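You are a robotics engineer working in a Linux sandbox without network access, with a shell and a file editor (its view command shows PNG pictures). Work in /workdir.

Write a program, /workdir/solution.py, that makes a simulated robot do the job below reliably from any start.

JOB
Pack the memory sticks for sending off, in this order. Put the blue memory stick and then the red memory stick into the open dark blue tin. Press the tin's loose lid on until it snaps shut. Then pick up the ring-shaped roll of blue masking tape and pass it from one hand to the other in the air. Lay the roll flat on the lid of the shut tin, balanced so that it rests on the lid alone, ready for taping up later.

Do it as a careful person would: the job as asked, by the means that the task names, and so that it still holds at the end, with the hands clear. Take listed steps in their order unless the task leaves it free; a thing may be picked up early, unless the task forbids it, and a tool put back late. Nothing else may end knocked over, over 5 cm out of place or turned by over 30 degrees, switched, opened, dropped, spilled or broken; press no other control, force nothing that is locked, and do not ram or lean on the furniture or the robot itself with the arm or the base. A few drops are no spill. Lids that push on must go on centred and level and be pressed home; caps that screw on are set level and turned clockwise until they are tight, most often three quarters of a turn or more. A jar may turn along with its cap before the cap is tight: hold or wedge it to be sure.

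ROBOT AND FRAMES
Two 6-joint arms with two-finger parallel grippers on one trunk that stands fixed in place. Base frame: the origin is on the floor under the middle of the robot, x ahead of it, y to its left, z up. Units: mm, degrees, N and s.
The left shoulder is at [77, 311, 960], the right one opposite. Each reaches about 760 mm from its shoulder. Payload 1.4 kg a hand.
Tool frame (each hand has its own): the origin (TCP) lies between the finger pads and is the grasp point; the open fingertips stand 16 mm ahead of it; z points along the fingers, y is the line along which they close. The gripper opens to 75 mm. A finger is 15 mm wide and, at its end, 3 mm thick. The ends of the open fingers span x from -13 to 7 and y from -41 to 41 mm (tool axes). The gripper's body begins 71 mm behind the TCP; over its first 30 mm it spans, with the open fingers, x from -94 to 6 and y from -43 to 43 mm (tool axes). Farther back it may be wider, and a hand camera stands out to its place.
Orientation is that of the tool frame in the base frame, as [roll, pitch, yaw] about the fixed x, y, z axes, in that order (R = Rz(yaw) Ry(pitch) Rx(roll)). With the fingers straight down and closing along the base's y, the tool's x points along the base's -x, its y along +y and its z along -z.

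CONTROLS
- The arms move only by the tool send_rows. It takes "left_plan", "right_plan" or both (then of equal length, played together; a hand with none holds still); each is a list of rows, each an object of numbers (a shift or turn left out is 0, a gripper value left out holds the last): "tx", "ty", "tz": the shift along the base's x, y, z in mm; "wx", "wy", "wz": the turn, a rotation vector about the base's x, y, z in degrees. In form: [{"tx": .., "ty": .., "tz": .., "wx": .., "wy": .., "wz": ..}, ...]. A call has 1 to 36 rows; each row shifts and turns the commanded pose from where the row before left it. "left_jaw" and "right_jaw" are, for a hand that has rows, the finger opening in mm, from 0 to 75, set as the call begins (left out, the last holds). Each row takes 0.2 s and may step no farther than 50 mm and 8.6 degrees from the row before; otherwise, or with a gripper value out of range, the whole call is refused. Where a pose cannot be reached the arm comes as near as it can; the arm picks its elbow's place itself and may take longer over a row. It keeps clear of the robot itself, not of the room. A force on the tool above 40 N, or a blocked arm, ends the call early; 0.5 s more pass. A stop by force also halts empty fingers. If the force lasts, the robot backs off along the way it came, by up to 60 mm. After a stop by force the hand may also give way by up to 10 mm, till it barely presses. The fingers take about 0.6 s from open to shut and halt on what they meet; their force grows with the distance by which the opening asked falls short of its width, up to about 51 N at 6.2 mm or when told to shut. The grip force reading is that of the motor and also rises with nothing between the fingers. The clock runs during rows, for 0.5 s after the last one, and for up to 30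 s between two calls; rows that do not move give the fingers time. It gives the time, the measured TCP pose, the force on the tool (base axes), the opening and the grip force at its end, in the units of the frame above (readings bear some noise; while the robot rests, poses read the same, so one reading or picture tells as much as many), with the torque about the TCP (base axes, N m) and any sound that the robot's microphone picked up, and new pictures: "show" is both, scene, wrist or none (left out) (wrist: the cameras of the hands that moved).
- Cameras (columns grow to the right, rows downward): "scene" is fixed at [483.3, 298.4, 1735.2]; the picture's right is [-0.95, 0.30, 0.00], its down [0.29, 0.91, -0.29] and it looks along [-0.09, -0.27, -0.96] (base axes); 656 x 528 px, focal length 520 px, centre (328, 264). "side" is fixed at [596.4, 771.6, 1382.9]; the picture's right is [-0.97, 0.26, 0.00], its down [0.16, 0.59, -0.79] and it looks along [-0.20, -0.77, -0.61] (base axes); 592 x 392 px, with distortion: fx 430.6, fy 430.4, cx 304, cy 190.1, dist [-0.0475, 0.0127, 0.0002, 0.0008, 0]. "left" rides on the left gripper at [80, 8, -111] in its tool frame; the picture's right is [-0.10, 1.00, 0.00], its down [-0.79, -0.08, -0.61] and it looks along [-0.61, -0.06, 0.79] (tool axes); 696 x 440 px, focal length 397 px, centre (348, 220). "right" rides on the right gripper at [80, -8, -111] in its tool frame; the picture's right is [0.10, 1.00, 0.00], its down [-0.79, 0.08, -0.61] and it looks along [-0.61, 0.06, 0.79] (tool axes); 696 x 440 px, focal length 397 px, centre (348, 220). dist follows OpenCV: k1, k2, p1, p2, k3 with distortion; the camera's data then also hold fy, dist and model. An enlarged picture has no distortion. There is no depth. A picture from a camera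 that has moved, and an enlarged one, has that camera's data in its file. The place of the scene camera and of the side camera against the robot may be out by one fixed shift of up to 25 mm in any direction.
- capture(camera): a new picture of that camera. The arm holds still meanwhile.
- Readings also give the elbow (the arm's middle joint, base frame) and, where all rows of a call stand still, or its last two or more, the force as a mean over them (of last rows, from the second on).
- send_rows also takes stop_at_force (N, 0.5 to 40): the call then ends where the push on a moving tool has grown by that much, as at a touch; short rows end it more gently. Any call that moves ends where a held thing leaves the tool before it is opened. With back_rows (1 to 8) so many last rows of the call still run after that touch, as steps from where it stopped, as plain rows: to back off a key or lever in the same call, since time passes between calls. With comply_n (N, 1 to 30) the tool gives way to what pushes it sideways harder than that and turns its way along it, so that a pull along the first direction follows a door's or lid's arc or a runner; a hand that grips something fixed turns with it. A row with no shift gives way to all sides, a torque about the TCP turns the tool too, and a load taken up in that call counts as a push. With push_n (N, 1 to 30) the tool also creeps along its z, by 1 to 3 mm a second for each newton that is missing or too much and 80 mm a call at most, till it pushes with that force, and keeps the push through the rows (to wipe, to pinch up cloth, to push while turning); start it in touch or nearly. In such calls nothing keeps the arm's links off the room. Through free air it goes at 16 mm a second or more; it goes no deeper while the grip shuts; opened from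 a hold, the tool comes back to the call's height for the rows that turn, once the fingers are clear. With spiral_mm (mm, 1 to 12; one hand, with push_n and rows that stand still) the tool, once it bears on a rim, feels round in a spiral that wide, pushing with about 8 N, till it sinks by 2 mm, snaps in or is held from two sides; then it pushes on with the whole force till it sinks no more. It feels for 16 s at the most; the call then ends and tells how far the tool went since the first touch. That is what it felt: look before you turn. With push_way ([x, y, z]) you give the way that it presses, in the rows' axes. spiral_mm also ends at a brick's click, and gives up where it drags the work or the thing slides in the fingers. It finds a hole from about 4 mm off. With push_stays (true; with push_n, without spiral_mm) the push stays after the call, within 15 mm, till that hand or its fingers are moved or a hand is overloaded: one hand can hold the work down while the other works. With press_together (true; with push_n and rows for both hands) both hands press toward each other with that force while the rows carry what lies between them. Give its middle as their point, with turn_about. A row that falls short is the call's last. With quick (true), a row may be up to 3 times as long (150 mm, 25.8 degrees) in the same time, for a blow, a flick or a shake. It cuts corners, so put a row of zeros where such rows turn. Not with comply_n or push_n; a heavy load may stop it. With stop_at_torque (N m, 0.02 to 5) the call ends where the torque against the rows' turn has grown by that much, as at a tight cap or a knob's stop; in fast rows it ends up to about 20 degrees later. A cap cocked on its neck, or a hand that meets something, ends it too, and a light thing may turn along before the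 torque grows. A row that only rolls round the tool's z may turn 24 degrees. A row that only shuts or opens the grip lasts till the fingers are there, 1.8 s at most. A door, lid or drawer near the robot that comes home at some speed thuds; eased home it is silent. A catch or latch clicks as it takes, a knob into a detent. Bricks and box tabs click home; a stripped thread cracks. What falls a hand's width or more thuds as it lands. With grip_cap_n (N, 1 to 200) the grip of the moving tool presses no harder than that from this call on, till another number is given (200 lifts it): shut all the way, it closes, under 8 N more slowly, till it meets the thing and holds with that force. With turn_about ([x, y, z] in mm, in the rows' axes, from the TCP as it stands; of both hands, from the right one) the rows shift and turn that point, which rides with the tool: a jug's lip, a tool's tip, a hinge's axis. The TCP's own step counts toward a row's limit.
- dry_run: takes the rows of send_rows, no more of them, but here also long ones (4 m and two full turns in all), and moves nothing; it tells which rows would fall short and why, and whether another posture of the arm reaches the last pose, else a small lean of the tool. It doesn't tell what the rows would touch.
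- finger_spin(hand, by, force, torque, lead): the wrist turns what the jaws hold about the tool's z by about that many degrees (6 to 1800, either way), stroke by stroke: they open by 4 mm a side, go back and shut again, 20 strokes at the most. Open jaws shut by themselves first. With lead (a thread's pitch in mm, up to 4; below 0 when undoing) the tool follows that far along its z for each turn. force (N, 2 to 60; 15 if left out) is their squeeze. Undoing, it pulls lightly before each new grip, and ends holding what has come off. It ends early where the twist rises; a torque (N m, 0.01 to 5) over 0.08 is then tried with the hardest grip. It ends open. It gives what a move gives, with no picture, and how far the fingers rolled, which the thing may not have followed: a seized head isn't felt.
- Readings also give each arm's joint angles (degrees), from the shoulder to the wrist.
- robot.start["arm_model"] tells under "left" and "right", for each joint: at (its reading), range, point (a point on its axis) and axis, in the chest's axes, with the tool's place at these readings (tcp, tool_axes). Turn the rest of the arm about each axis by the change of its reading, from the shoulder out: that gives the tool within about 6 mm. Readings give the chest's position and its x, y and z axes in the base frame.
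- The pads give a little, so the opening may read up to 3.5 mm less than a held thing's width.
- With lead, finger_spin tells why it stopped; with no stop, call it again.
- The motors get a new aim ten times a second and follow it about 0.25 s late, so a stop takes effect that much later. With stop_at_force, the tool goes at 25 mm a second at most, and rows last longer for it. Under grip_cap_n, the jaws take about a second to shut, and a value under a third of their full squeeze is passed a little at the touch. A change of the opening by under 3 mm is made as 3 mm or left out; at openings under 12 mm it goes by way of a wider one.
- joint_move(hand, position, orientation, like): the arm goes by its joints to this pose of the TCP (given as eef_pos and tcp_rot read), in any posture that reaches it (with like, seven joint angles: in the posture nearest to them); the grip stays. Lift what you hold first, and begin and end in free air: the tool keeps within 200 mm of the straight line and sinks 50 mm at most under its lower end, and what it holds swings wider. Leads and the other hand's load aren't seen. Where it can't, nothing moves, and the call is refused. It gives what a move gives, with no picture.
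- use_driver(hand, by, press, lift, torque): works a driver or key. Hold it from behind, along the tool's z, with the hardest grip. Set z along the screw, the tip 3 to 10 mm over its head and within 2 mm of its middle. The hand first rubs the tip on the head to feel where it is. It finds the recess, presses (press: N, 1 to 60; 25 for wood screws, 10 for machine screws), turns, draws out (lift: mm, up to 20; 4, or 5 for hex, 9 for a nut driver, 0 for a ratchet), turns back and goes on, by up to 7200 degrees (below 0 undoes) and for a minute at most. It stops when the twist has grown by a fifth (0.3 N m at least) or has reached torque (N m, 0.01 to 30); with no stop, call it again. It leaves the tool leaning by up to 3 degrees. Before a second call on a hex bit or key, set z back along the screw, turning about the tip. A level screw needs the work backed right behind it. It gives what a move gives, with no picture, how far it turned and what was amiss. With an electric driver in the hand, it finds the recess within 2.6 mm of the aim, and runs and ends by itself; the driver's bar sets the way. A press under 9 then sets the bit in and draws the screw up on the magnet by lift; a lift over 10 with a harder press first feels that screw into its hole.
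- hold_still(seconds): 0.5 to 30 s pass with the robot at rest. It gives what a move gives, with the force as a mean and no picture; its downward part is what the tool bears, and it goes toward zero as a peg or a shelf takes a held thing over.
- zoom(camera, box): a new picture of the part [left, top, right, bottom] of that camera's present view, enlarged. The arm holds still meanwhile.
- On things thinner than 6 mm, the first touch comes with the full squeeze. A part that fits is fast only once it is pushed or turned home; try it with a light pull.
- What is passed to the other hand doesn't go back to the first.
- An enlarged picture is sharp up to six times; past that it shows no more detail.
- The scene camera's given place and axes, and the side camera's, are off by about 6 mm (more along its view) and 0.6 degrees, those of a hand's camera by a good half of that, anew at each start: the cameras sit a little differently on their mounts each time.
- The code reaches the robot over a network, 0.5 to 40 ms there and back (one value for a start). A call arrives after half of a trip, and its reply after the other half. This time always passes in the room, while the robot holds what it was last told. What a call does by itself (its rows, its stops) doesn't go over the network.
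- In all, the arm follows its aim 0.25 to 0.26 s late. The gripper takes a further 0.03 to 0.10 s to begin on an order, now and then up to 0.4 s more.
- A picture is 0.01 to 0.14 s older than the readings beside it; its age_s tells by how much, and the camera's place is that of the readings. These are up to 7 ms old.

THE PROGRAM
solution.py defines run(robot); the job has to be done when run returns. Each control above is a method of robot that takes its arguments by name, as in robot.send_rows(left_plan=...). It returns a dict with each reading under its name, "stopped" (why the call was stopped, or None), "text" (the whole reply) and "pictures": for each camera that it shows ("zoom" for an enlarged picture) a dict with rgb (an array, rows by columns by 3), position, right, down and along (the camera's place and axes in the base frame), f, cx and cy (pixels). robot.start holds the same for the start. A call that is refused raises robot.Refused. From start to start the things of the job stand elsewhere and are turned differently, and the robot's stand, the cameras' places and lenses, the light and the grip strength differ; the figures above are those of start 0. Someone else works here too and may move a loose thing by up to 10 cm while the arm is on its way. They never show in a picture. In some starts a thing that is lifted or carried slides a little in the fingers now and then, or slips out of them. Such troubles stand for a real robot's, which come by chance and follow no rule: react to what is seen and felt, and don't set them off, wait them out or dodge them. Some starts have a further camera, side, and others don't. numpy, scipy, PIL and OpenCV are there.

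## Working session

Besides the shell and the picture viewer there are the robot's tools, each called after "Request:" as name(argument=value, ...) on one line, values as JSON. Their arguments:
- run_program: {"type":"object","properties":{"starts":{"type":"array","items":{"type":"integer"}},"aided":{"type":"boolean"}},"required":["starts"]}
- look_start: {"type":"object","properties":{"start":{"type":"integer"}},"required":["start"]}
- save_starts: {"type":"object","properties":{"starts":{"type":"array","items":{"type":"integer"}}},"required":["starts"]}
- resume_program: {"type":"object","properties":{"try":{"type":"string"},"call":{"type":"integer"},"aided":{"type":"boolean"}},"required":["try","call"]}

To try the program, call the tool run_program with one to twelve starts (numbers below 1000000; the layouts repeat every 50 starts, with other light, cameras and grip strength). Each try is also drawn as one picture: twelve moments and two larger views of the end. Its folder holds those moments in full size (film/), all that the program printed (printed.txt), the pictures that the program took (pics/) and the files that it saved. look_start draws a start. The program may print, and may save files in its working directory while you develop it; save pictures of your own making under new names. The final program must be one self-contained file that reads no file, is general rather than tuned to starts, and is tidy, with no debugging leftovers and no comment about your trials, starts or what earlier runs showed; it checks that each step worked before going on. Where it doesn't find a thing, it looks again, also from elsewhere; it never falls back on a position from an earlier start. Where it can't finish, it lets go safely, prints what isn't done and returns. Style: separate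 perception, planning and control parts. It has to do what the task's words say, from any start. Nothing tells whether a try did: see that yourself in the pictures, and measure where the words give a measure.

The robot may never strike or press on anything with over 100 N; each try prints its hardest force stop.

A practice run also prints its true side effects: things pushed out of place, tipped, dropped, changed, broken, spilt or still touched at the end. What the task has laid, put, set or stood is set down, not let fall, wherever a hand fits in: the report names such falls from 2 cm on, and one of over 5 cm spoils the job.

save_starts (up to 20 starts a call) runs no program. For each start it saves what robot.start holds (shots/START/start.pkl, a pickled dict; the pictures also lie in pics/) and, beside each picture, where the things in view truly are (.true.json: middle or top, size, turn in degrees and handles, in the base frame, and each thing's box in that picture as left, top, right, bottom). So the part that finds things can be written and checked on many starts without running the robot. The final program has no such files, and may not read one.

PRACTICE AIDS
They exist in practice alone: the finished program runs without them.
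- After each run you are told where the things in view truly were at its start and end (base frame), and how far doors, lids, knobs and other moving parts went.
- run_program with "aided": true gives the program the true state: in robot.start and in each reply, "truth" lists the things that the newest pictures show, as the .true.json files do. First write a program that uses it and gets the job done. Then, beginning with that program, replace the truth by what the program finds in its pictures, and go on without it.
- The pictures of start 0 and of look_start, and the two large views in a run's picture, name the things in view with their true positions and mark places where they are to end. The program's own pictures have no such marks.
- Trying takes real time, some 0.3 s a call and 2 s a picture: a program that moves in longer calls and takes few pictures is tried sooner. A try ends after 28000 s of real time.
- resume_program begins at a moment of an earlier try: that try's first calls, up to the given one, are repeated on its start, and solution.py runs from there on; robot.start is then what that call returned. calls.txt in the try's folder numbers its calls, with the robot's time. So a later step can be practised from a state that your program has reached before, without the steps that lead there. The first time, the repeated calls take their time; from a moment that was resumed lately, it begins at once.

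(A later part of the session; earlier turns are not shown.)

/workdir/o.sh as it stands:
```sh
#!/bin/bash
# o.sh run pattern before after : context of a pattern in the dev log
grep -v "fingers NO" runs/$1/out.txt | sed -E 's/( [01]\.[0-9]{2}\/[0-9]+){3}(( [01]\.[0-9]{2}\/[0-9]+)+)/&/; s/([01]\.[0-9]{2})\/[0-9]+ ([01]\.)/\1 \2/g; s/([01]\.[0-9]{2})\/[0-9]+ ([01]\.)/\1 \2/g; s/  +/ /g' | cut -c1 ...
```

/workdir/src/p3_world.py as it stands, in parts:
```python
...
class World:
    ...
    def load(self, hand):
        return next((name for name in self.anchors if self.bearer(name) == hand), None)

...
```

Request:
run_program(starts=[0,1,7,12], aided=true)

```text
start 0: the program ran to its end; ended at 239 s after 137 calls; force stops 0; side effects: none; picture: runs/019_start0/film.png
truly, at the start (base frame, mm): memory stick middle [500.0, 98.0, 754.0], turned 0.0 degrees; tin middle [466.0, -1.0, 758.0], turned 84.0 degrees; memory stick middle [510.0, -262.0, 754.0], turned 0.0 degrees; masking tape middle [566.0, 278.0, 762.0], turned -128.0 degrees; tin lid middle [510.0, -180.0, 751.0], turned 0.0 degrees; memory card middle [670.0, 467.0, 772.0], turned -90.0 degrees; memory card middle [670.0, 501.0, 772.0], turned -90.0 degrees; memory card middle [670.0, 433.0, 772.0], turned -90.0 degrees
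truly, at the end (base frame, mm): memory stick middle [454.0, -4.0, 758.0], turned -5.0 degrees; tin middle [466.0, -2.0, 758.0], turned 86.0 degrees; memory stick middle [477.0, -5.0, 758.0], turned -4.0 degrees; masking tape middle [467.0, -4.0, 783.0], turned 151.0 degrees; tin lid middle [466.0, -2.0, 769.0], turned 84.0 degrees
truly, parts that move: top pedestal drawer slides from 0 (shut) to 455 (open) mm: 0 at the start, 0 to 0 on the way, 0 at the end; recorder level wheel turns from 0 (shut) to 270 (open) degrees: 135 at the start, 135 to 135 on the way, 135 at the end; field recorder stop key slides from 0 (shut) to 2 (open) mm: -0 at the start, -0 to -0 on the way, -0 at the end; field recorder record key slides from 0 (shut) to 2 (open) mm: -0 at the start, -0 to -0 on the way, -0 at the end; recorder power switch slides from 0 (shut) to 8 (open) mm: 0 at the start, 0 to 0 on the way, 0 at the end; copy station switch turns from -12 (shut) to 12 (open) degrees: -12 at the start, -12 to -12 on the way, -12 at the end
END calls 137 clock 238.8 real 242

start 1: the program ran to its end; ended at 304 s after 162 calls; force stops 0; side effects: none; picture: runs/019_start1/film.png
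truly, at the start (base frame, mm): memory stick middle [550.0, 98.0, 754.0], turned 0.0 degrees; tin middle [584.0, -80.0, 758.0], turned -105.0 degrees; memory stick middle [560.0, -262.0, 754.0], turned 0.0 degrees; masking tape middle [455.0, 167.0, 762.0], turned -76.0 degrees; tin lid middle [560.0, -180.0, 751.0], turned 0.0 degrees
truly, at the end (base frame, mm): memory stick middle [553.0, -74.0, 758.0], turned -15.0 degrees; tin middle [565.0, -77.0, 758.0], turned -105.0 degrees; memory stick middle [577.0, -81.0, 758.0], turned -14.0 degrees; masking tape middle [568.0, -79.0, 783.0], turned 60.0 degrees; tin lid middle [565.0, -77.0, 769.0], turned 75.0 degrees
truly, parts that move: top pedestal drawer slides from 0 (shut) to 455 (open) mm: 0 at the start, 0 to 0 on the way, 0 at the end; recorder level wheel turns from 0 (shut) to 270 (open) degrees: 135 at the start, 135 to 135 on the way, 135 at the end; field recorder stop key slides from 0 (shut) to 2 (open) mm: -0 at the start, -0 to -0 on the way, -0 at the end; field recorder record key slides from 0 (shut) to 2 (open) mm: -0 at the start, -0 to -0 on the way, -0 at the end; test key slides from 0 (shut) to 2 (open) mm: -0 at the start, -0 to -0 on the way, -0 at the end; recorder power switch slides from 0 (shut) to 8 (open) mm: 0 at the start, 0 to 0 on the way, 0 at the end; tester switch turns from -12 (shut) to 12 (open) degrees: -12 at the start, -12 to -12 on the way, -12 at the end; middle pedestal drawer slides from 0 (shut) to 455 (open) mm: 0 at the start, 0 to 0 on the way, 0 at the end
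Trouble: the right arm cannot reach [611.   8. 820.].
END calls 162 clock 304.2 real 306

start 7: the program ran to its end; ended at 228 s after 128 calls; force stops 0; side effects: none; picture: runs/019_start7/film.png
truly, at the start (base frame, mm): memory stick middle [450.0, 98.0, 754.0], turned 0.0 degrees; tin middle [385.0, -93.0, 758.0], turned -99.0 degrees; memory stick middle [460.0, -262.0, 754.0], turned 0.0 degrees; masking tape middle [507.0, 247.0, 762.0], turned -43.0 degrees; tin lid middle [460.0, -180.0, 751.0], turned 0.0 degrees; memory card middle [620.0, 433.0, 772.0], turned -90.0 degrees; memory card middle [620.0, 467.0, 772.0], turned -90.0 degrees; memory card middle [620.0, 399.0, 772.0], turned -90.0 degrees; memory card middle [620.0, 501.0, 772.0], turned -90.0 degrees; card rack middle [620.0, 450.0, 759.0], turned -90.0 degrees; recorder power switch middle [652.0, 322.0, 792.0], slid to 0.0 (shut 0.0, open 8.0); patch lead plug middle [635.0, 0.0, 756.0], turned -112.0 degrees; field recorder record key middle [650.0, 278.0, 790.0], slid to -0.0 (shut 0.0, open 2.0); field recorder stop key middle [650.0, 246.0, 790.0], slid to -0.0 (shut 0.0, open 2.0)
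truly, at the end (base frame, mm): memory stick middle [375.0, -87.0, 758.0], turned -8.0 degrees; tin middle [387.0, -88.0, 758.0], turned -98.0 degrees; memory stick middle [398.0, -92.0, 758.0], turned -8.0 degrees; masking tape middle [386.0, -93.0, 783.0], turned -8.0 degrees; tin lid middle [387.0, -88.0, 769.0], turned 81.0 degrees; memory card middle [620.0, 399.0, 772.0], turned -90.0 degrees; card rack middle [620.0, 450.0, 759.0], turned -90.0 degrees
truly, parts that move: recorder power switch slides from 0 (shut) to 8 (open) mm: 0 at the start, 0 to 0 on the way, 0 at the end; field recorder record key slides from 0 (shut) to 2 (open) mm: -0 at the start, -0 to -0 on the way, -0 at the end; field recorder stop key slides from 0 (shut) to 2 (open) mm: -0 at the start, -0 to -0 on the way, -0 at the end; top pedestal drawer slides from 0 (shut) to 455 (open) mm: 0 at the start, 0 to 0 on the way, 0 at the end; recorder level wheel turns from 0 (shut) to 270 (open) degrees: 135 at the start, 135 to 135 on the way, 135 at the end; tester switch turns from -12 (shut) to 12 (open) degrees: -12 at the start, -12 to -12 on the way, -12 at the end; test key slides from 0 (shut) to 2 (open) mm: -0 at the start, -0 to -0 on the way, -0 at the end
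END calls 128 clock 228.0 real 231

start 12: the program ran to its end; ended at 429 s after 259 calls; force stops 0; side effects: none; picture: runs/019_start12/film.png
truly, at the start (base frame, mm): memory stick middle [450.0, 148.0, 754.0], turned 0.0 degrees; tin middle [483.0, 41.0, 758.0], turned -75.0 degrees; memory stick middle [460.0, -212.0, 754.0], turned 0.0 degrees; masking tape middle [526.0, 321.0, 762.0], turned -48.0 degrees; tin lid middle [460.0, -130.0, 751.0], turned 0.0 degrees; patch lead plug middle [635.0, 160.0, 756.0], turned 112.0 degrees; patch lead plug middle [635.0, 50.0, 756.0], turned -112.0 degrees; field recorder stop key middle [650.0, 296.0, 790.0], slid to -0.0 (shut 0.0, open 2.0)
truly, at the end (base frame, mm): memory stick middle [428.0, 26.0, 758.0], turned -1.0 degrees; tin middle [442.0, 24.0, 758.0], turned -84.0 degrees; memory stick middle [453.0, 24.0, 758.0], turned 5.0 degrees; masking tape middle [444.0, 23.0, 783.0], turned -105.0 degrees; tin lid middle [442.0, 24.0, 769.0], turned 96.0 degrees; memory card middle [620.0, 449.0, 772.0], turned -90.0 degrees; memory card middle [620.0, 483.0, 772.0], turned -90.0 degrees; memory card middle [620.0, 517.0, 772.0], turned -90.0 degrees; card rack middle [620.0, 500.0, 759.0], turned -90.0 degrees
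truly, parts that move: field recorder stop key slides from 0 (shut) to 2 (open) mm: -0 at the start, -0 to -0 on the way, -0 at the end; recorder level wheel turns from 0 (shut) to 270 (open) degrees: 135 at the start, 135 to 135 on the way, 135 at the end; field recorder record key slides from 0 (shut) to 2 (open) mm: -0 at the start, -0 to -0 on the way, -0 at the end; recorder power switch slides from 0 (shut) to 8 (open) mm: 0 at the start, 0 to 0 on the way, 0 at the end; top pedestal drawer slides from 0 (shut) to 455 (open) mm: 0 at the start, 0 to 0 on the way, 0 at the end; test key slides from 0 (shut) to 2 (open) mm: -0 at the start, -0 to -0 on the way, -0 at the end; middle pedestal drawer slides from 0 (shut) to 455 (open) mm: 0 at the start, 0 to 0 on the way, 0 at the end
Trouble: the lid did not snap.
END calls 259 clock 428.8 real 510
```

```bash
cd /workdir && ./o.sh 019_start0 "PLAN.*roll" 0 40 | cut -c1-150; echo; ./o.sh 019_start1 "Trouble" 8 3
```

```text
PLAN #84 t=140 left roll -> None pitch 5 open 46 merit 34 35
 87 l roll@desk ok sh1.0 0.99/294 d7.7/1.4 [570.6 270.3 749.1] yaw -2.6 tilt 0.0 ERR [ 4.7 -7.7 -0.4] 0
 90 l roll@desk ok sh0.9 1.00/287 d2.3/0.6 [572.2 269.6 748.8] yaw -2.8 tilt 0.1 ERR [ 6.2 -8.4 -0.7] 0
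 down 91 True [ 1.7 0.5 2.6 0.1 -0.3 0.2] F [-6.8, -0.4, 0.0] 
 jaw 92 left 0 -> 17.7 grip 30.2 F [-0.7, 0.0, 1.5]
 94 l roll@left ok sh0.8 1.00 1.00 1.00/249 d8.1/0.7 [ -5.1 -45.3 21.3] yaw -134.3 tilt 5.2 ERR [ 8.4 -9.1 -0.8] 0
 meeting [479.5 45.9 814.6] 10
 96 l roll@left ok sh0.7 0.97/243 d0.0/0.4 [ -5.1 -45.3 21.3] yaw -133.9 tilt 5.2 ERR [ 3.5 -5.7 0.4] 0
 99 r roll@left ok sh0.8 0.91 0.92 0.92 0.92 0.92 0.91 0.92/211 d2.5/0.8 [ -5.1 -45.3 21.3] yaw -133.9 tilt 5.2 ERR [ 2.3 -7.2 -0.9] 0
 101 r roll@left ok sh0.8 0.82 0.80 0.82 0.83 0.81 0.82 0.28/68 d2.5/0.6 [ -5.1 -45.3 21.3] yaw -133.7 tilt 5.2 ERR [ 2.6 -7.8 -0.9] 0
 103 r roll@left ok sh0.8 0.80 0.63 0.82 0.82 0.82 0.82 0.45/113 d0.8/0.2 [ -5.1 -45.3 21.3] yaw -133.6 tilt 5.2 ERR [ 2.6 -7.9 -1. ] 0
 jaw 105 right 0 -> 18.2 grip 30.8 F [-1.2, 0.8, 0.7]
 jaw 106 left 60 -> 60.3 grip 0.0 F [-3.4, 1.7, -0.5]
 110 r roll@right ok sh0.8 0.93 0.93 0.92 0.92 0.29 0.92 0.34/76 d5.3/9.2 [13.1 44.7 26.3] yaw -97.2 tilt 34.7 ERR [ 2.4 -8.1 -1.9] 0
 112 r roll@right ok sh0.9 0.96/268 d0.1/0.2 [13. 44.7 26.3] yaw -97.0 tilt 34.7 ERR [ 1.4 -7.2 -0.2] 0
 112 r shut tin@desk ok sh1.0 0.97/182 d3.6/0.6 [465.5 -9.1 748.5] yaw 82.5 tilt 0.0 ERR [-0.5 -7.1 -2. ] -1
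 115 r roll@right ok sh0.9 0.91 0.91 0.91 0.92 0.92 0.92 0.31/82 d0.1/0.1 [13.1 44.7 26.2] yaw -97.0 tilt 34.6 ERR [-1.9 -7.3 -1.9] 0
 115 r shut tin@desk NO sh0.1 0.00 0.00 0.00 0.00 0.00 0.86 0.06/1 d0.0/0.0 [465.5 -9.1 748.5] yaw 82.5 tilt 0.0 ERR [-0.5 -7.1 -2. ] -1
 down 115 False [ 6. 7.2 -10. 0.6 -1. -0.2] F [-2.5, -3.2, 0.0] 
 117 r roll@right ok sh0.9 0.95 0.96 0.95/265 d0.0/0.1 [13. 44.7 26.2] yaw -97.0 tilt 34.6 ERR [ 0.8 -8.6 -1.4] 0
 117 r shut tin@desk ok sh1.0 0.98/182 d1.5/0.1 [465.2 -9.4 748.5] yaw 82.5 tilt 0.0 ERR [-0.8 -7.4 -2. ] -1
 120 r roll@right ok sh0.9 0.90 0.89 0.90 0.87 0.91 0.90 0.31/83 d0.1/0.1 [13.1 44.7 26.1] yaw -96.9 tilt 34.6 ERR [-1.6 -6.4 -2.3] 0
 120 r shut tin@desk NO sh0.2 0.00 0.00 0.00 0.00 0.00 1.00 0.00/0 d0.0/0.0 [465.2 -9.4 748.5] yaw 82.5 tilt 0.0 ERR [-0.8 -7.4 -2. ] -1
 down 120 False [ 4.6 5. -10.2 0.2 -0.5 -0.2] F [-1.4, -2.3, 1.0] 
 122 r roll@right ok sh0.9 0.96 0.97 0.95/266 d0.2/0.2 [12.9 44.8 26.1] yaw -96.8 tilt 34.6 ERR [ 1.7 -8.1 -0.4] 0
 122 r shut tin@desk ok sh1.0 0.98/182 d0.3/0.1 [465.2 -9.5 748.5] yaw 82.5 tilt 0.0 ERR [-0.8 -7.5 -2. ] -1
 125 r roll@right ok sh0.9 0.90 0.90 0.91 0.87 0.91 0.90 0.33/88 d0.1/0.3 [13. 44.8 26. ] yaw -96.5 tilt 34.5 ERR [-2.1 -6.8 -2.7] 0
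 125 r shut tin@desk NO sh0.1 0.00 0.00 0.00 0.00 0.00 1.00 0.00/0 d0.0/0.0 [465.2 -9.5 748.5] yaw 82.5 tilt 0.0 ERR [-0.8 -7.5 -2. ] -1
 128 r roll@right ok sh0.9 0.90 0.91 0.89 0.89 0.91 0.89 0.32/87 d0.1/0.3 [13. 44.8 25.9] yaw -96.2 tilt 34.5 ERR [-1.1 -7.3 -1.9] 0
 128 r shut tin@desk NO sh0.2 0.00 0.00 0.00 0.00 0.00 0.55 0.00/0 d0.0/0.0 [465.2 -9.5 748.5] yaw 82.5 tilt 0.0 ERR [-0.8 -7.5 -2. ] -1
 131 r roll@right ok sh0.9 0.89 0.90 0.90 0.87 0.89 0.89 0.33/91 d0.0/0.5 [13. 44.8 25.9] yaw -96.6 tilt 34.5 ERR [-1.6 -6.4 -2.7] 0
 131 r shut tin@desk NO sh0.2 0.00 0.00 0.00 0.00 0.00 1.00 0.00/0 d0.0/0.0 [465.2 -9.5 748.5] yaw 82.5 tilt 0.0 ERR [-0.8 -7.5 -2. ] -1
 down 132 True [-0.1 0.9 0.9 0.2 -0.2 -0.3] F [-3.6, -4.0, 0.9] 
 jaw 133 right 46 -> 46.3 grip 0.0 F [-2.5, -3.6, 0.7]
FINISH 134 roll
 136 r roll@shut tin ok sh1.0 1.00/284 d3.8/0.6 [-1.4 -0.7 19.3] yaw 149.8 tilt 0.5 ERR [-1.1 -7.2 -2.7] 0
 136 r shut tin@desk ok sh0.2 0.97/77 d1.1/0.2 [465.6 -9.6 748.6] yaw 82.7 tilt 0.0 ERR [-0.4 -7.6 -1.9] -1
END calls 137 clock 238.8 real 242

 126 r roll@right ok sh0.8 0.69 0.34 0.70 0.23 0.69 0.70 0.25/66 d0.2/0.1 [11.9 45.5 25.5] yaw -103.3 tilt 34.1 ERR [-13.4 -3.2 -11.9] 0
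 126 r shut tin@desk NO sh0.2 0.00 0.18 0.00 0.00 0.00 0.00 0.00/0 d0.0/0.0 [562.3 -76. 748.1] yaw 75.3 tilt 0.0 ERR [-2.7 1.9 -2.4] 0
 down 126 False [ 7.4 7.1 -11.4 0.5 -1. -0.1] F [-5.0, -3.0, -0.4] 
 128 r roll@right ok sh0.8 0.97/269 d0.0/0.2 [11.9 45.5 25.6] yaw -103.5 tilt 34.1 ERR [-11.9 -1.6 -13. ] 0
 128 r shut tin@desk ok sh1.0 0.26 0.31 0.97/182 d13.2/1.8 [562.2 -76.6 748.3] yaw 75.5 tilt 0.0 ERR [-2.8 1.4 -2.2] 1
 131 r roll@right ok sh0.8 0.81 0.81 0.81 0.73 0.81 0.81 0.30/78 d0.0/0.1 [11.9 45.5 25.5] yaw -103.6 tilt 34.0 ERR [-7.4 0.5 -4.8] 0
 131 r shut tin@desk NO sh0.2 0.00 0.03 0.00 0.43 0.00 0.00 0.05/3 d0.0/0.0 [562.2 -76.6 748.3] yaw 75.5 tilt 0.0 ERR [-2.8 1.4 -2.2] 1
 down 131 False [ 6.5 5. -9. -0. -0.8 -0.1] F [-8.6, -6.9, -0.6] 
Trouble: the right arm cannot reach [611. 8. 820.].
 133 r roll@right ok sh0.8 0.75 0.73 0.73 0.67 0.73 0.74 0.29/66 d0.1/0.1 [11.9 45.4 25.5] yaw -103.6 tilt 34.0 ERR [-6.9 -0.2 -3.2] 0
 136 r roll@right ok sh0.8 0.92 0.94 0.94 0.91 0.65 0.91 0.40/114 d1.1/0.5 [11.7 46. 26.4] yaw -103.2 tilt 34.4 ERR [-7.7 3.7 -3.7] 0
 down 137 True [-1.8 0.6 1.5 0.1 0.3 -0.1] F [-3.7, -2.8, 0.7] 
```

```bash
cd /workdir && ./o.sh 019_start12 "PLAN.*lid" 0 100 | grep -E "down|push|PLAN|Trouble|tin@|heard" | cut -c1-150 | head -70
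```

```text
PLAN #55 t=100 right lid -> tin [ 0. 0. 18.] yaw 0.0 tilt 0.0 pitch 36 open 75.0 merit 26 
 down 62 True [-2.1 -1.5 -0.1 -0.3 0.4 0. ] F [-2.7, -2.1, 3.1] 
 67 r tin@desk ok sh1.0 0.97/121 d3.3/0.9 [486.8 37.1 748.3] yaw 104.9 tilt 0.1 ERR [ 2.8 -3.9 -1.2] -0
 70 r tin@desk ok sh0.3 0.90 0.84 0.89 0.89 0.36 0.60 0.91/39 d0.3/1.5 [487.5 37.8 748.6] yaw 104.9 tilt 0.1 ERR [ 3.5 -3.2 -0.9] -0
 73 r tin@desk ok sh0.3 0.90 0.85 0.88 0.89 0.35 0.73 0.90/43 d0.4/0.1 [487.4 37.7 748.6] yaw 104.9 tilt 0.1 ERR [ 3.4 -3.3 -0.9] -0
 down 74 True [-1.4 -1.3 -0. -0.4 0.3 -0.1] F [-3.7, -2.2, 1.5] [ 0. 0. 12.]
 78 r tin@desk ok sh0.3 0.87 0.89 0.89 0.87 0.89 0.75 0.67/39 d1.3/2.4 [486.9 36.7 748.6] yaw 107.2 tilt 0.1 ERR [ 1.9 -3.3 -0.9] 1
 down 79 True [-0.6 2.2 1.5 0.3 0.3 0.4] F [-2.9, -1.2, 0.4] [ 0. -4. 11.]
 83 r tin@desk ok sh0.3 0.76 0.55 0.80 0.86 0.88 0.60 0.88/36 d1.4/1.4 [488. 36.3 748.6] yaw 105.8 tilt 0.1 ERR [ 3.1 -3.7 -0.9] -0
 down 84 True [ 0.3 0.5 0.6 -0.2 -0. -0.1] F [-3.0, -1.7, 2.3] [ 0. -3. 11.]
 push 85 6 [490. 28.6 782.4] F [-0.7, -0.3, 6.4] ([485.0, 40.0, 758.0], 750.0) ([486.0, 37.0, 770.0], 768.0)
 push 86 12 [489.3 27.3 779.2] F [-3.0, -1.9, 11.8] ([485.0, 40.0, 758.0], 750.0) ([486.0, 37.0, 770.0], 768.0)
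 push 87 17 [489.4 25.2 771.6] F [2.8, 2.6, 16.5] ([485.0, 39.0, 758.0], 750.0) ([486.0, 37.0, 768.0], 767.0)
 push 88 21 [488.1 25.2 766.6] F [-2.9, -0.8, 20.7] ([485.0, 39.0, 758.0], 750.0) ([486.0, 37.0, 768.0], 767.0)
 push 89 1 [488.9 27.1 772.2] F [-10.2, -5.0, 3.4] ([484.0, 39.0, 758.0], 750.0) ([485.0, 36.0, 769.0], 767.0)
 93 r tin@desk ok sh0.3 0.90 0.90 0.43 0.35 0.48 0.35 0.90/46 d4.1/0.1 [484.5 35.5 748.6] yaw 105.7 tilt 0.1 ERR [ 3.5 -2.5 -0.9] 1
 96 r tin@desk ok sh0.3 0.92 0.88 0.45 0.44 0.40 0.69 0.94/48 d0.2/0.2 [484.3 35.4 748.6] yaw 105.6 tilt 0.1 ERR [ 3.3 -2.6 -0.9] 1
 down 97 True [-0.6 -0.3 1.7 -0.2 -0. -0. ] F [5.3, 1.1, 1.6] [ 0. -2. 21.]
 push 98 6 [483.1 23.2 771.2] F [-5.7, -2.2, 4.5] ([478.0, 38.0, 758.0], 750.0) ([479.0, 32.0, 768.0], 767.0)
 push 99 12 [482.9 22. 768.4] F [-4.0, -2.0, 14.4] ([478.0, 38.0, 758.0], 750.0) ([479.0, 32.0, 768.0], 766.0)
 push 100 17 [483.2 20.7 767.1] F [3.4, 1.1, 19.0] ([477.0, 38.0, 758.0], 750.0) ([479.0, 32.0, 768.0], 766.0)
 push 101 21 [482.3 20.4 765.9] F [-2.3, -1.4, 22.1] ([477.0, 38.0, 758.0], 750.0) ([479.0, 32.0, 768.0], 766.0)
 push 102 1 [483.5 23.4 771.5] F [-5.2, -3.2, 2.2] ([477.0, 38.0, 758.0], 750.0) ([479.0, 32.0, 768.0], 767.0)
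 106 r tin@desk ok sh0.3 0.80 0.78 0.34 0.22 0.36 0.58 0.86/48 d7.1/2.2 [478.3 33.9 748.6] yaw 103.4 tilt 0.1 ERR [ 4.3 -3.1 -0.9] 0
 109 r tin@desk ok sh0.3 0.92 0.92 0.35 0.38 0.38 0.69 0.92/45 d0.3/0.1 [478.3 33.9 748.6] yaw 103.4 tilt 0.1 ERR [ 4.3 -3.1 -0.9] 0
 down 110 True [ 0.7 0.1 1.9 -0.1 -0. -0.2] F [-5.1, -2.6, 1.3] [ 0. -2. 21.]
 push 111 6 [478.9 26.1 780.5] F [2.5, 1.4, 8.2] ([474.0, 37.0, 758.0], 750.0) ([474.0, 35.0, 779.0], 776.0)
 push 112 12 [477.2 19.8 769. ] F [3.7, 0.6, 11.4] ([470.0, 36.0, 758.0], 750.0) ([472.0, 30.0, 768.0], 766.0)
 push 113 17 [476.2 17.8 767. ] F [-0.3, -0.1, 17.5] ([470.0, 36.0, 758.0], 750.0) ([471.0, 30.0, 768.0], 766.0)
 push 114 21 [474.4 16.3 764.2] F [0.6, 0.4, 23.6] ([470.0, 36.0, 758.0], 750.0) ([471.0, 29.0, 768.0], 766.0)
 push 115 1 [476.5 20.8 771.2] F [-8.7, -3.2, 3.0] ([470.0, 36.0, 758.0], 750.0) ([471.0, 29.0, 769.0], 767.0)
 119 r tin@desk ok sh0.3 0.89 0.91 0.43 0.33 0.38 0.60 0.91/50 d6.5/1.7 [472.5 32.3 748.5] yaw 101.7 tilt 0.1 ERR [ 5.5 -2.7 -1. ] 1
 122 r tin@desk ok sh0.3 0.91 0.93 0.41 0.59 0.43 0.76 0.91/49 d1.2/0.2 [472.2 32.3 748.5] yaw 101.6 tilt 0.1 ERR [ 5.2 -2.7 -1. ] 1
 down 123 True [ 1.1 1. 1.9 0.1 -0.2 0. ] F [-2.6, -1.1, 2.3] [-1. -2. 21.]
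 push 124 6 [472.6 23.5 780.7] F [2.1, 1.4, 7.9] ([467.0, 35.0, 758.0], 750.0) ([466.0, 33.0, 779.0], 776.0)
 push 125 12 [474.2 22.1 777.9] F [-1.0, -0.1, 13.1] ([469.0, 35.0, 762.0], 750.0) ([468.0, 33.0, 778.0], 774.0)
 push 126 17 [474.1 20.5 776.1] F [-0.7, 0.1, 18.3] ([469.0, 35.0, 762.0], 750.0) ([468.0, 33.0, 777.0], 774.0)
 push 127 21 [472.9 19.1 773.5] F [-3.0, -0.8, 23.4] ([469.0, 35.0, 762.0], 750.0) ([468.0, 32.0, 777.0], 773.0)
 push 128 1 [474.6 22.7 780.7] F [2.1, 0.7, 3.9] ([468.0, 35.0, 759.0], 750.0) ([467.0, 32.0, 778.0], 774.0)
 132 r tin@desk ok sh0.3 0.93 0.91 0.29 0.30 0.39 0.25 0.24/15 d1.0/0.6 [472.9 32. 748.5] yaw 102.1 tilt 0.1 ERR [ 4.9 -3. -1. ] 1
 down 133 True [ 0.1 0.2 1.7 -0.1 0.1 -0.2] F [-8.1, -4.9, 2.0] [ 0. -2. 21.]
 push 134 6 [473.9 24.2 780.6] F [0.2, -0.9, 6.8] ([468.0, 35.0, 758.0], 750.0) ([468.0, 33.0, 779.0], 776.0)
 push 135 12 [471.7 18.4 769.5] F [-2.7, -1.7, 10.6] ([466.0, 34.0, 759.0], 750.0) ([466.0, 28.0, 769.0], 766.0)
 push 136 17 [471.7 17.2 767.7] F [1.9, 1.2, 17.6] ([466.0, 34.0, 758.0], 750.0) ([466.0, 28.0, 768.0], 766.0)
 push 137 21 [471. 15.7 765.7] F [-2.4, -2.0, 23.0] ([466.0, 34.0, 758.0], 750.0) ([466.0, 28.0, 768.0], 766.0)
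 push 138 1 [473.2 19.1 770.9] F [1.5, 0.4, 2.2] ([466.0, 34.0, 758.0], 750.0) ([466.0, 28.0, 768.0], 767.0)
 142 r tin@desk ok sh0.3 0.90 0.86 0.38 0.37 0.53 0.58 0.89/51 d6.1/2.0 [467.3 30.5 748.5] yaw 100.1 tilt 0.1 ERR [ 4.3 -2.5 -1. ] 1
 145 r tin@desk ok sh0.3 0.93 0.91 0.41 0.35 0.38 0.67 0.93/50 d0.3/0.2 [467.2 30.4 748.5] yaw 100.0 tilt 0.1 ERR [ 4.3 -2.7 -1. ] 1
 down 146 True [-1. -0.4 1.5 -0. 0.1 0.1] F [-2.1, -1.8, 0.9] [ 0. -1. 23.]
 push 147 6 [463.6 15.9 769.4] F [4.7, 2.8, 4.4] ([456.0, 32.0, 758.0], 750.0) ([457.0, 25.0, 768.0], 767.0)
 push 148 12 [463.2 14. 767. ] F [0.8, 0.7, 11.6] ([456.0, 32.0, 758.0], 750.0) ([457.0, 25.0, 768.0], 767.0)
 push 149 17 [462.3 13.3 765.3] F [-0.2, 0.2, 17.5] ([456.0, 32.0, 758.0], 750.0) ([457.0, 25.0, 768.0], 766.0)
 push 150 21 [461.4 12.3 760.9] F [-1.7, -0.4, 19.9] ([456.0, 32.0, 758.0], 750.0) ([457.0, 25.0, 768.0], 767.0)
 push 151 1 [463.6 16.3 766. ] F [0.8, 0.1, 2.9] ([456.0, 32.0, 758.0], 750.0) ([457.0, 25.0, 768.0], 767.0)
 155 r tin@desk ok sh0.3 0.54 0.53 0.86 0.86 0.81 0.50 0.37/18 d11.1/2.4 [456.5 27.4 748.5] yaw 97.6 tilt 0.1 ERR [ 4.5 -3.6 -1. ] 1
 158 r tin@desk ok sh0.3 0.92 0.88 0.92 0.18 0.16 0.67 0.92/44 d0.9/0.4 [456.4 27.2 748.5] yaw 97.4 tilt 0.1 ERR [ 4.4 -3.8 -1. ] 0
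 down 159 True [-1.7 -1.6 1.1 -0.1 0.5 0.1] F [1.4, 0.1, 0.6] [ 2. 0. 27.]
 push 160 6 [457.6 20.2 780. ] F [1.5, 1.0, 7.2] ([452.0, 30.0, 760.0], 750.0) ([453.0, 30.0, 784.0], 780.0)
 push 161 12 [454.3 18.8 777.1] F [2.8, 0.8, 13.3] ([449.0, 30.0, 765.0], 750.0) ([450.0, 29.0, 782.0], 779.0)
 push 162 17 [449.7 10. 762.1] F [0.8, 0.1, 16.2] ([446.0, 26.0, 758.0], 750.0) ([447.0, 21.0, 769.0], 767.0)
 push 163 21 [449.7 8.4 760.4] F [-4.4, -1.8, 23.3] ([446.0, 26.0, 758.0], 750.0) ([447.0, 21.0, 769.0], 767.0)
 push 164 1 [451.6 12. 765.3] F [-4.9, -2.5, 3.5] ([446.0, 26.0, 758.0], 750.0) ([447.0, 21.0, 769.0], 767.0)
 168 r tin@desk ok sh0.3 0.54 0.65 0.84 0.90 0.60 0.62 0.24/12 d10.5/3.2 [447.3 21.9 748.5] yaw 94.2 tilt 0.1 ERR [ 4.3 -3.1 -1. ] 0
 171 r tin@desk ok sh0.3 0.85 0.83 0.86 0.86 0.17 0.85 0.86/44 d0.3/0.2 [447.2 21.8 748.5] yaw 94.3 tilt 0.1 ERR [ 4.2 -3.2 -1. ] 0
 down 172 True [ 1.6 -0.4 2.2 0.1 -0. -0.3] F [-4.1, -1.9, 1.6] [-2. -1. 27.]
Trouble: the lid did not snap.
 down 178 True [-0.4 -0.2 1.2 0.3 -0. 0.1] F [-2.9, -1.5, 2.1] [ 16. -153. 10.]
PLAN #182 t=283 right lid -> tin [ 0. 0. 18.] yaw 0.0 tilt 0.0 pitch 17 open 75.0 merit 29 
 down 188 True [ 2.3 1.7 0.3 0.1 -0.8 -0.1] F [-6.3, -3.8, 3.8] 
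 193 r tin@desk ok sh0.8 0.97/100 d4.1/0.6 [448.2 22.1 748.3] yaw 94.0 tilt 0.2 ERR [ 5.2 -2.9 -1.2] -0
```

```bash
cd /workdir && ./o.sh 019_start12 "PLAN.*lid" 0 130 | grep -E "lid@" | cut -c1-150 | head -14; for s in 0 1 7; do ./o.sh 019_start$s "PLAN.*lid" 0 60 | grep -E "down|push|heard" | cut -c1-150; done;  ./o.sh 019_start7 "FINISH.*roll" 7 3
```

```text
 58 r lid@desk ok sh1.0 0.83 0.83 0.83 0.84 0.51 0.83 0.83/241 d4.8/0.9 [ 463.6 -134. 748.7] yaw -0.1 tilt 0.0 ERR [ 3.6 -4. -0.8] -0
 61 r lid@desk ok sh1.0 0.80 0.81 0.81 0.79 0.40 0.58 0.39/130 d1.6/0.9 [ 463.3 -134.1 748.1] yaw -0.2 tilt 0.0 ERR [ 3.3 -4.1 -1.4] -0
 65 r lid@right ok sh0.9 0.60 0.60 0.59 0.53 0.58 0.29 0.26/83 d1.1/0.3 [ 8.2 -0.1 15.2] yaw -179.9 tilt 36.1 ERR [ 3. -4.1 -0.9] -0
 67 r lid@right ok sh0.9 0.50 0.77 0.77 0.77 0.33 0.35 0.35/105 d2.2/0.4 [ 6.6 -0. 16.7] yaw 179.9 tilt 36.5 ERR [ 3.5 -1.4 -1.3] -0
 70 r lid@right ok sh0.9 0.56 0.59 0.60 0.59 0.29 0.17 0.18/56 d1.8/0.7 [ 5.7 -0. 18.3] yaw 179.9 tilt 37.2 ERR [ 1.5 -1.7 -1.9] -0
 73 r lid@right NO sh0.9 0.57 0.57 0.57 0.58 0.56 0.12 0.08/27 d0.0/0.0 [ 5.7 -0. 18.3] yaw 179.9 tilt 37.2 ERR [ 2. -1.2 -2. ] 1
 78 r lid@right NO sh0.9 0.59 0.59 0.60 0.59 0.59 0.16 0.13/38 d0.0/0.0 [ 5.7 -0. 18.3] yaw 179.9 tilt 37.2 ERR [ 1.9 -1.3 -1.5] 1
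 83 r lid@right NO sh0.9 0.56 0.56 0.56 0.40 0.56 0.31 0.11/35 d0.0/0.0 [ 5.7 -0. 18.2] yaw 179.9 tilt 37.2 ERR [ 2.4 -1.3 -2.2] 0
 93 r lid@right NO sh0.9 0.28 0.28 0.19 0.18 0.18 0.22 0.15/44 d0.0/0.0 [ 5.7 -0. 18.2] yaw 179.9 tilt 37.2 ERR [ 1.5 -1. -11.3] 1
 96 r lid@right NO sh0.9 0.20 0.20 0.11 0.17 0.18 0.19 0.11/36 d0.0/0.0 [ 5.7 -0. 18.2] yaw 179.9 tilt 37.2 ERR [ 2. -0.7 -12.4] 1
 106 r lid@right NO sh0.9 0.16 0.16 0.16 0.19 0.16 0.17 0.14/43 d0.0/0.0 [ 5.7 -0. 18.2] yaw 179.9 tilt 37.2 ERR [ 2.3 -0.9 -11.7] 1
 109 r lid@right NO sh0.9 0.20 0.21 0.11 0.08 0.15 0.17 0.15/47 d0.0/0.0 [ 5.7 -0. 18.2] yaw 179.9 tilt 37.2 ERR [ 2.8 -0.9 -12.5] 1
 119 r lid@right NO sh0.9 0.31 0.31 0.17 0.21 0.17 0.16 0.16/51 d0.0/0.0 [ 5.7 -0. 18.2] yaw 179.9 tilt 37.2 ERR [ 3.7 -1.1 -12.2] 1
 122 r lid@right NO sh0.9 0.15 0.15 0.17 0.10 0.16 0.17 0.18/55 d0.0/0.0 [ 5.7 -0. 18.2] yaw 179.9 tilt 37.2 ERR [ 3.7 -0.4 -13. ] -0
 down 70 True [ 1.4 1.6 0.3 0.1 -0.3 -0.2] F [-5.7, -2.4, 2.8] 
 down 79 True [-0. 1.1 0.2 0.3 0.1 -0.2] F [-3.2, -2.5, 2.8] [ 0. 0. 12.]
 push 80 6 [461. -7.6 782. ] F [2.7, 2.1, 7.9] ([466.0, -2.0, 758.0], 750.0) ([466.0, -2.0, 770.0], 768.0)
 # 81 heard: snap
 push 81 12 [460.5 -9.2 778.5] F [0.0, 0.6, 12.0] ([466.0, -2.0, 758.0], 750.0) ([466.0, -2.0, 769.0], 767.0)
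 push 82 1 [462.3 -9. 781.7] F [4.9, 4.5, 3.0] ([466.0, -2.0, 758.0], 750.0) ([466.0, -2.0, 769.0], 767.0)
 down 91 True [ 1.7 0.5 2.6 0.1 -0.3 0.2] F [-6.8, -0.4, 0.0] 
 down 115 False [ 6. 7.2 -10. 0.6 -1. -0.2] F [-2.5, -3.2, 0.0] 
 down 120 False [ 4.6 5. -10.2 0.2 -0.5 -0.2] F [-1.4, -2.3, 1.0] 
 down 132 True [-0.1 0.9 0.9 0.2 -0.2 -0.3] F [-3.6, -4.0, 0.9] 
 down 77 True [ 1.2 -0.3 -0.7 0.2 -0.2 -0.1] F [-5.4, -1.7, 2.7] 
 down 89 True [-0.2 0.3 0.7 0.1 0.1 -0. ] F [-6.6, -3.6, 2.5] [ 0. 1. 11.]
 push 90 6 [557.7 -82.2 782. ] F [5.2, 1.1, 6.8] ([565.0, -77.0, 758.0], 750.0) ([565.0, -76.0, 768.0], 767.0)
 push 91 12 [557.1 -83.9 778.2] F [3.7, 1.1, 12.0] ([565.0, -77.0, 758.0], 750.0) ([565.0, -76.0, 768.0], 767.0)
 # 92 heard: snap
 push 92 17 [555.5 -84.6 771.1] F [-0.6, -0.9, 15.6] ([565.0, -77.0, 758.0], 750.0) ([565.0, -77.0, 768.0], 767.0)
 push 93 1 [558.3 -84.2 776.6] F [-5.5, -2.1, 3.0] ([565.0, -77.0, 759.0], 750.0) ([565.0, -77.0, 769.0], 767.0)
 down 102 True [ 0.9 0.3 2.8 0.1 -0.1 0.1] F [-5.9, 3.2, 0.6] 
 down 126 False [ 7.4 7.1 -11.4 0.5 -1. -0.1] F [-5.0, -3.0, -0.4] 
 down 131 False [ 6.5 5. -9. -0. -0.8 -0.1] F [-8.6, -6.9, -0.6] 
 down 137 True [-1.8 0.6 1.5 0.1 0.3 -0.1] F [-3.7, -2.8, 0.7] 
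 down 148 True [-1. -1.5 1.8 -0.3 0.4 0.1] F [1.0, 0.4, 0.2] 
 down 157 True [-0.3 1.2 -0. 0.3 0.2 -0. ] F [-4.2, -3.3, 3.2] 
 down 56 True [ 0.7 0.1 -0.5 0. -0.5 -0.2] F [-4.8, -2.4, 3.8] 
 down 65 True [-0.1 1.1 1.4 0.1 0.2 0.3] F [0.0, -0.7, 3.7] [-2. -1. 11.]
 push 66 6 [379.6 -95.7 781.8] F [1.2, 0.7, 8.1] ([387.0, -89.0, 758.0], 750.0) ([385.0, -90.0, 768.0], 767.0)
 push 67 12 [379.1 -96.5 781. ] F [0.4, 2.3, 12.2] ([387.0, -89.0, 758.0], 750.0) ([385.0, -90.0, 768.0], 767.0)
 push 68 17 [378.8 -96.9 780. ] F [1.1, 1.6, 17.4] ([387.0, -89.0, 758.0], 750.0) ([385.0, -90.0, 768.0], 767.0)
 push 69 21 [377.6 -97.7 779.1] F [-0.2, 1.3, 22.0] ([387.0, -89.0, 758.0], 750.0) ([385.0, -90.0, 768.0], 767.0)
 push 70 1 [380.6 -96.2 782.2] F [-0.7, 0.1, 3.2] ([387.0, -89.0, 758.0], 750.0) ([385.0, -90.0, 769.0], 767.0)
 down 75 True [-1. -0.2 1.1 -0.1 0.3 0.2] F [-1.5, -1.6, 4.0] [ 0. 1. 12.]
 push 76 6 [380.7 -94. 782.6] F [1.5, -0.3, 7.8] ([387.0, -89.0, 758.0], 750.0) ([387.0, -88.0, 770.0], 768.0)
 push 77 12 [379.8 -94.1 781.5] F [-1.7, -0.1, 13.7] ([387.0, -89.0, 758.0], 750.0) ([387.0, -88.0, 769.0], 768.0)
 # 78 heard: snap
 push 78 17 [379.4 -95. 777.9] F [0.0, 0.0, 15.6] ([387.0, -89.0, 758.0], 750.0) ([387.0, -89.0, 769.0], 767.0)
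 push 79 1 [381.6 -94.6 779.3] F [-2.4, -1.4, 3.2] ([387.0, -89.0, 758.0], 750.0) ([387.0, -89.0, 769.0], 767.0)
 down 88 True [ 1.1 0.1 2.9 -0.1 -0.3 0.2] F [-4.1, 1.3, 0.9] 
 down 112 False [ 4.3 5.4 -12.5 0.1 -0.8 0. ] F [0.5, 0.0, -0.1] 
 down 117 False [ 4.7 6.3 -11.2 0.5 -1.2 -0.2] F [-2.3, -3.2, -0.3] 
 down 123 True [ 1.5 4.2 -4.5 0.7 0.2 0.2] F [-2.0, -2.8, 6.7] 
 down 117 False [ 4.7 6.3 -11.2 0.5 -1.2 -0.2] F [-2.3, -3.2, -0.3] 
 119 r roll@right ok sh0.9 0.19 0.98 0.97/276 d3.5/2.1 [12.8 45.7 30.7] yaw -89.4 tilt 31.4 ERR [-1.7 -2. -1. ] 0
 119 r shut tin@desk ok sh1.0 0.98/183 d0.6/0.1 [385.5 -91. 748.3] yaw 80.9 tilt 0.0 ERR [-1.5 -2. -2.2] -0
 122 r roll@right NO sh0.9 0.18 0.39 0.32 0.13 0.30 0.29 0.18/38 d0.0/0.0 [12.8 45.7 30.7] yaw -89.4 tilt 31.4 ERR [-4. -2.7 4.7] 0
 122 r shut tin@desk ok sh0.2 1.00 0.81 0.81 0.78 0.81 0.81 0.23/11 d4.1/0.4 [384.2 -90.6 748.5] yaw 80.5 tilt 0.0 ERR [-2.8 -1.6 -2. ] -1
 down 123 True [ 1.5 4.2 -4.5 0.7 0.2 0.2] F [-2.0, -2.8, 6.7] 
 jaw 124 right 46 -> 46.0 grip 0.0 F [0.4, -1.1, 0.5]
FINISH 125 roll
 127 r roll@shut tin ok sh0.9 0.98/276 d2.8/0.2 [-5. 0.2 18.8] yaw 134.7 tilt 0.1 ERR [-2.9 -2.4 -3.3] 0
 127 r shut tin@desk ok sh0.3 0.84/73 d1.5/0.4 [384.4 -90.5 748.4] yaw 80.5 tilt 0.0 ERR [-2.6 -2.5 -2.1] -1
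END calls 128 clock 228.0 real 231
```

```bash
cd /workdir && python3 rp.py 019_start7 122:roll 019_start12/73:lid 019_start12/93:lid; python3 - <<'EOF'
import pickle
L=pickle.load(open('/workdir/runs/019_start7/log.pkl','rb'))
for n in range(104,125):
    e=L[n]; t=[t for t in e.get('truth',[]) if t['name']=='masking tape']
    if t and e['call']=='send_rows': print(n,e['right_opening'],e['right_gripper_force'],e['right_eef_pos'],t[0]['centre'],t[0]['yaw'],t[0]['tilt'],t[0]['foot_top_z'])
EOF
```

```text
122:roll roll plain 0.18 52 surprise 5.0 1.6 [ 0.  -0.1 -0.1  0.   0.2  0. ] sd [0.1 0.1 0.2 0.1 1.3 0.5]
   sight 0.27 [-14.6   3.    0.1   0.    0.    0. ] 0.26 61 surprise 47.8 3.0
   -> False [12.8 45.7 30.7] -89 31.4
73:lid lid plain 0.57 171 surprise 0.9 0.6 [-0.   0.1 -0.  -0.  -0.1 -0. ] sd [0.  0.1 0.3 0.1 0.1 0.1]
   sight 0.33 [-0.5  1.9 -0.  -0.   0.   0.3] 0.58 172 surprise 1.0 0.8
   -> False [ 5.7 -0.  18.3] 180 37.2
93:lid lid plain 0.28 89 surprise 6.7 6.3 [  4.6 -14.7  11.1   6.   -1.   -3.2] sd [0.5 3.5 3.5 6.9 1.3 1.2]
   sight 0.23 [  1.5   5.6  -0.   -0.2  -0.2 -78.3] 0.14 38 surprise 61.2 30.3
   -> False [ 5.7 -0.  18.2] 180 37.2
104 16.0 31.1 [475.2, -44.1, 809.8] [480.0, 2.0, 808.0] 42.0 18 [772.0, 845.0]
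105 16.0 30.8 [475.2, -44.2, 809.7] [480.0, 2.0, 808.0] 42.0 18 [771.0, 845.0]
106 16.0 31.2 [475.1, -44.5, 809.3] [480.0, 2.0, 808.0] 42.0 18 [771.0, 845.0]
108 16.0 31.2 [394.1, 5.8, 819.4] [429.0, 33.0, 800.0] 7.0 1 [786.0, 814.0]
110 16.0 30.9 [342.1, -116.4, 824.8] [383.0, -95.0, 808.0] -7.0 1 [794.0, 821.0]
111 16.0 30.7 [343.9, -111.8, 812.6] [386.0, -93.0, 796.0] -8.0 1 [782.0, 809.0]
113 16.0 31.0 [420.9, 2.4, 821.1] [464.0, 22.0, 802.0] -8.0 1 [789.0, 816.0]
115 16.0 30.7 [341.0, -117.7, 822.7] [382.0, -97.0, 805.0] -7.0 1 [791.0, 819.0]
116 16.0 30.9 [342.8, -113.5, 811.4] [384.0, -94.0, 794.0] -7.0 1 [780.0, 808.0]
118 15.2 33.1 [420.6, 2.7, 822.4] [464.0, 22.0, 800.0] -8.0 2 [785.0, 815.0]
120 15.2 31.7 [342.6, -119.6, 827.3] [383.0, -98.0, 798.0] -8.0 2 [783.0, 813.0]
121 15.2 32.0 [345.7, -113.4, 816.9] [387.0, -94.0, 788.0] -8.0 1 [774.0, 803.0]
123 15.2 32.1 [343.1, -111.7, 808.8] [386.0, -93.0, 783.0] -8.0 0 [770.0, 795.0]
124 46.0 0.0 [343.5, -110.3, 798.9] [386.0, -93.0, 783.0] -8.0 0 [770.0, 795.0]
```

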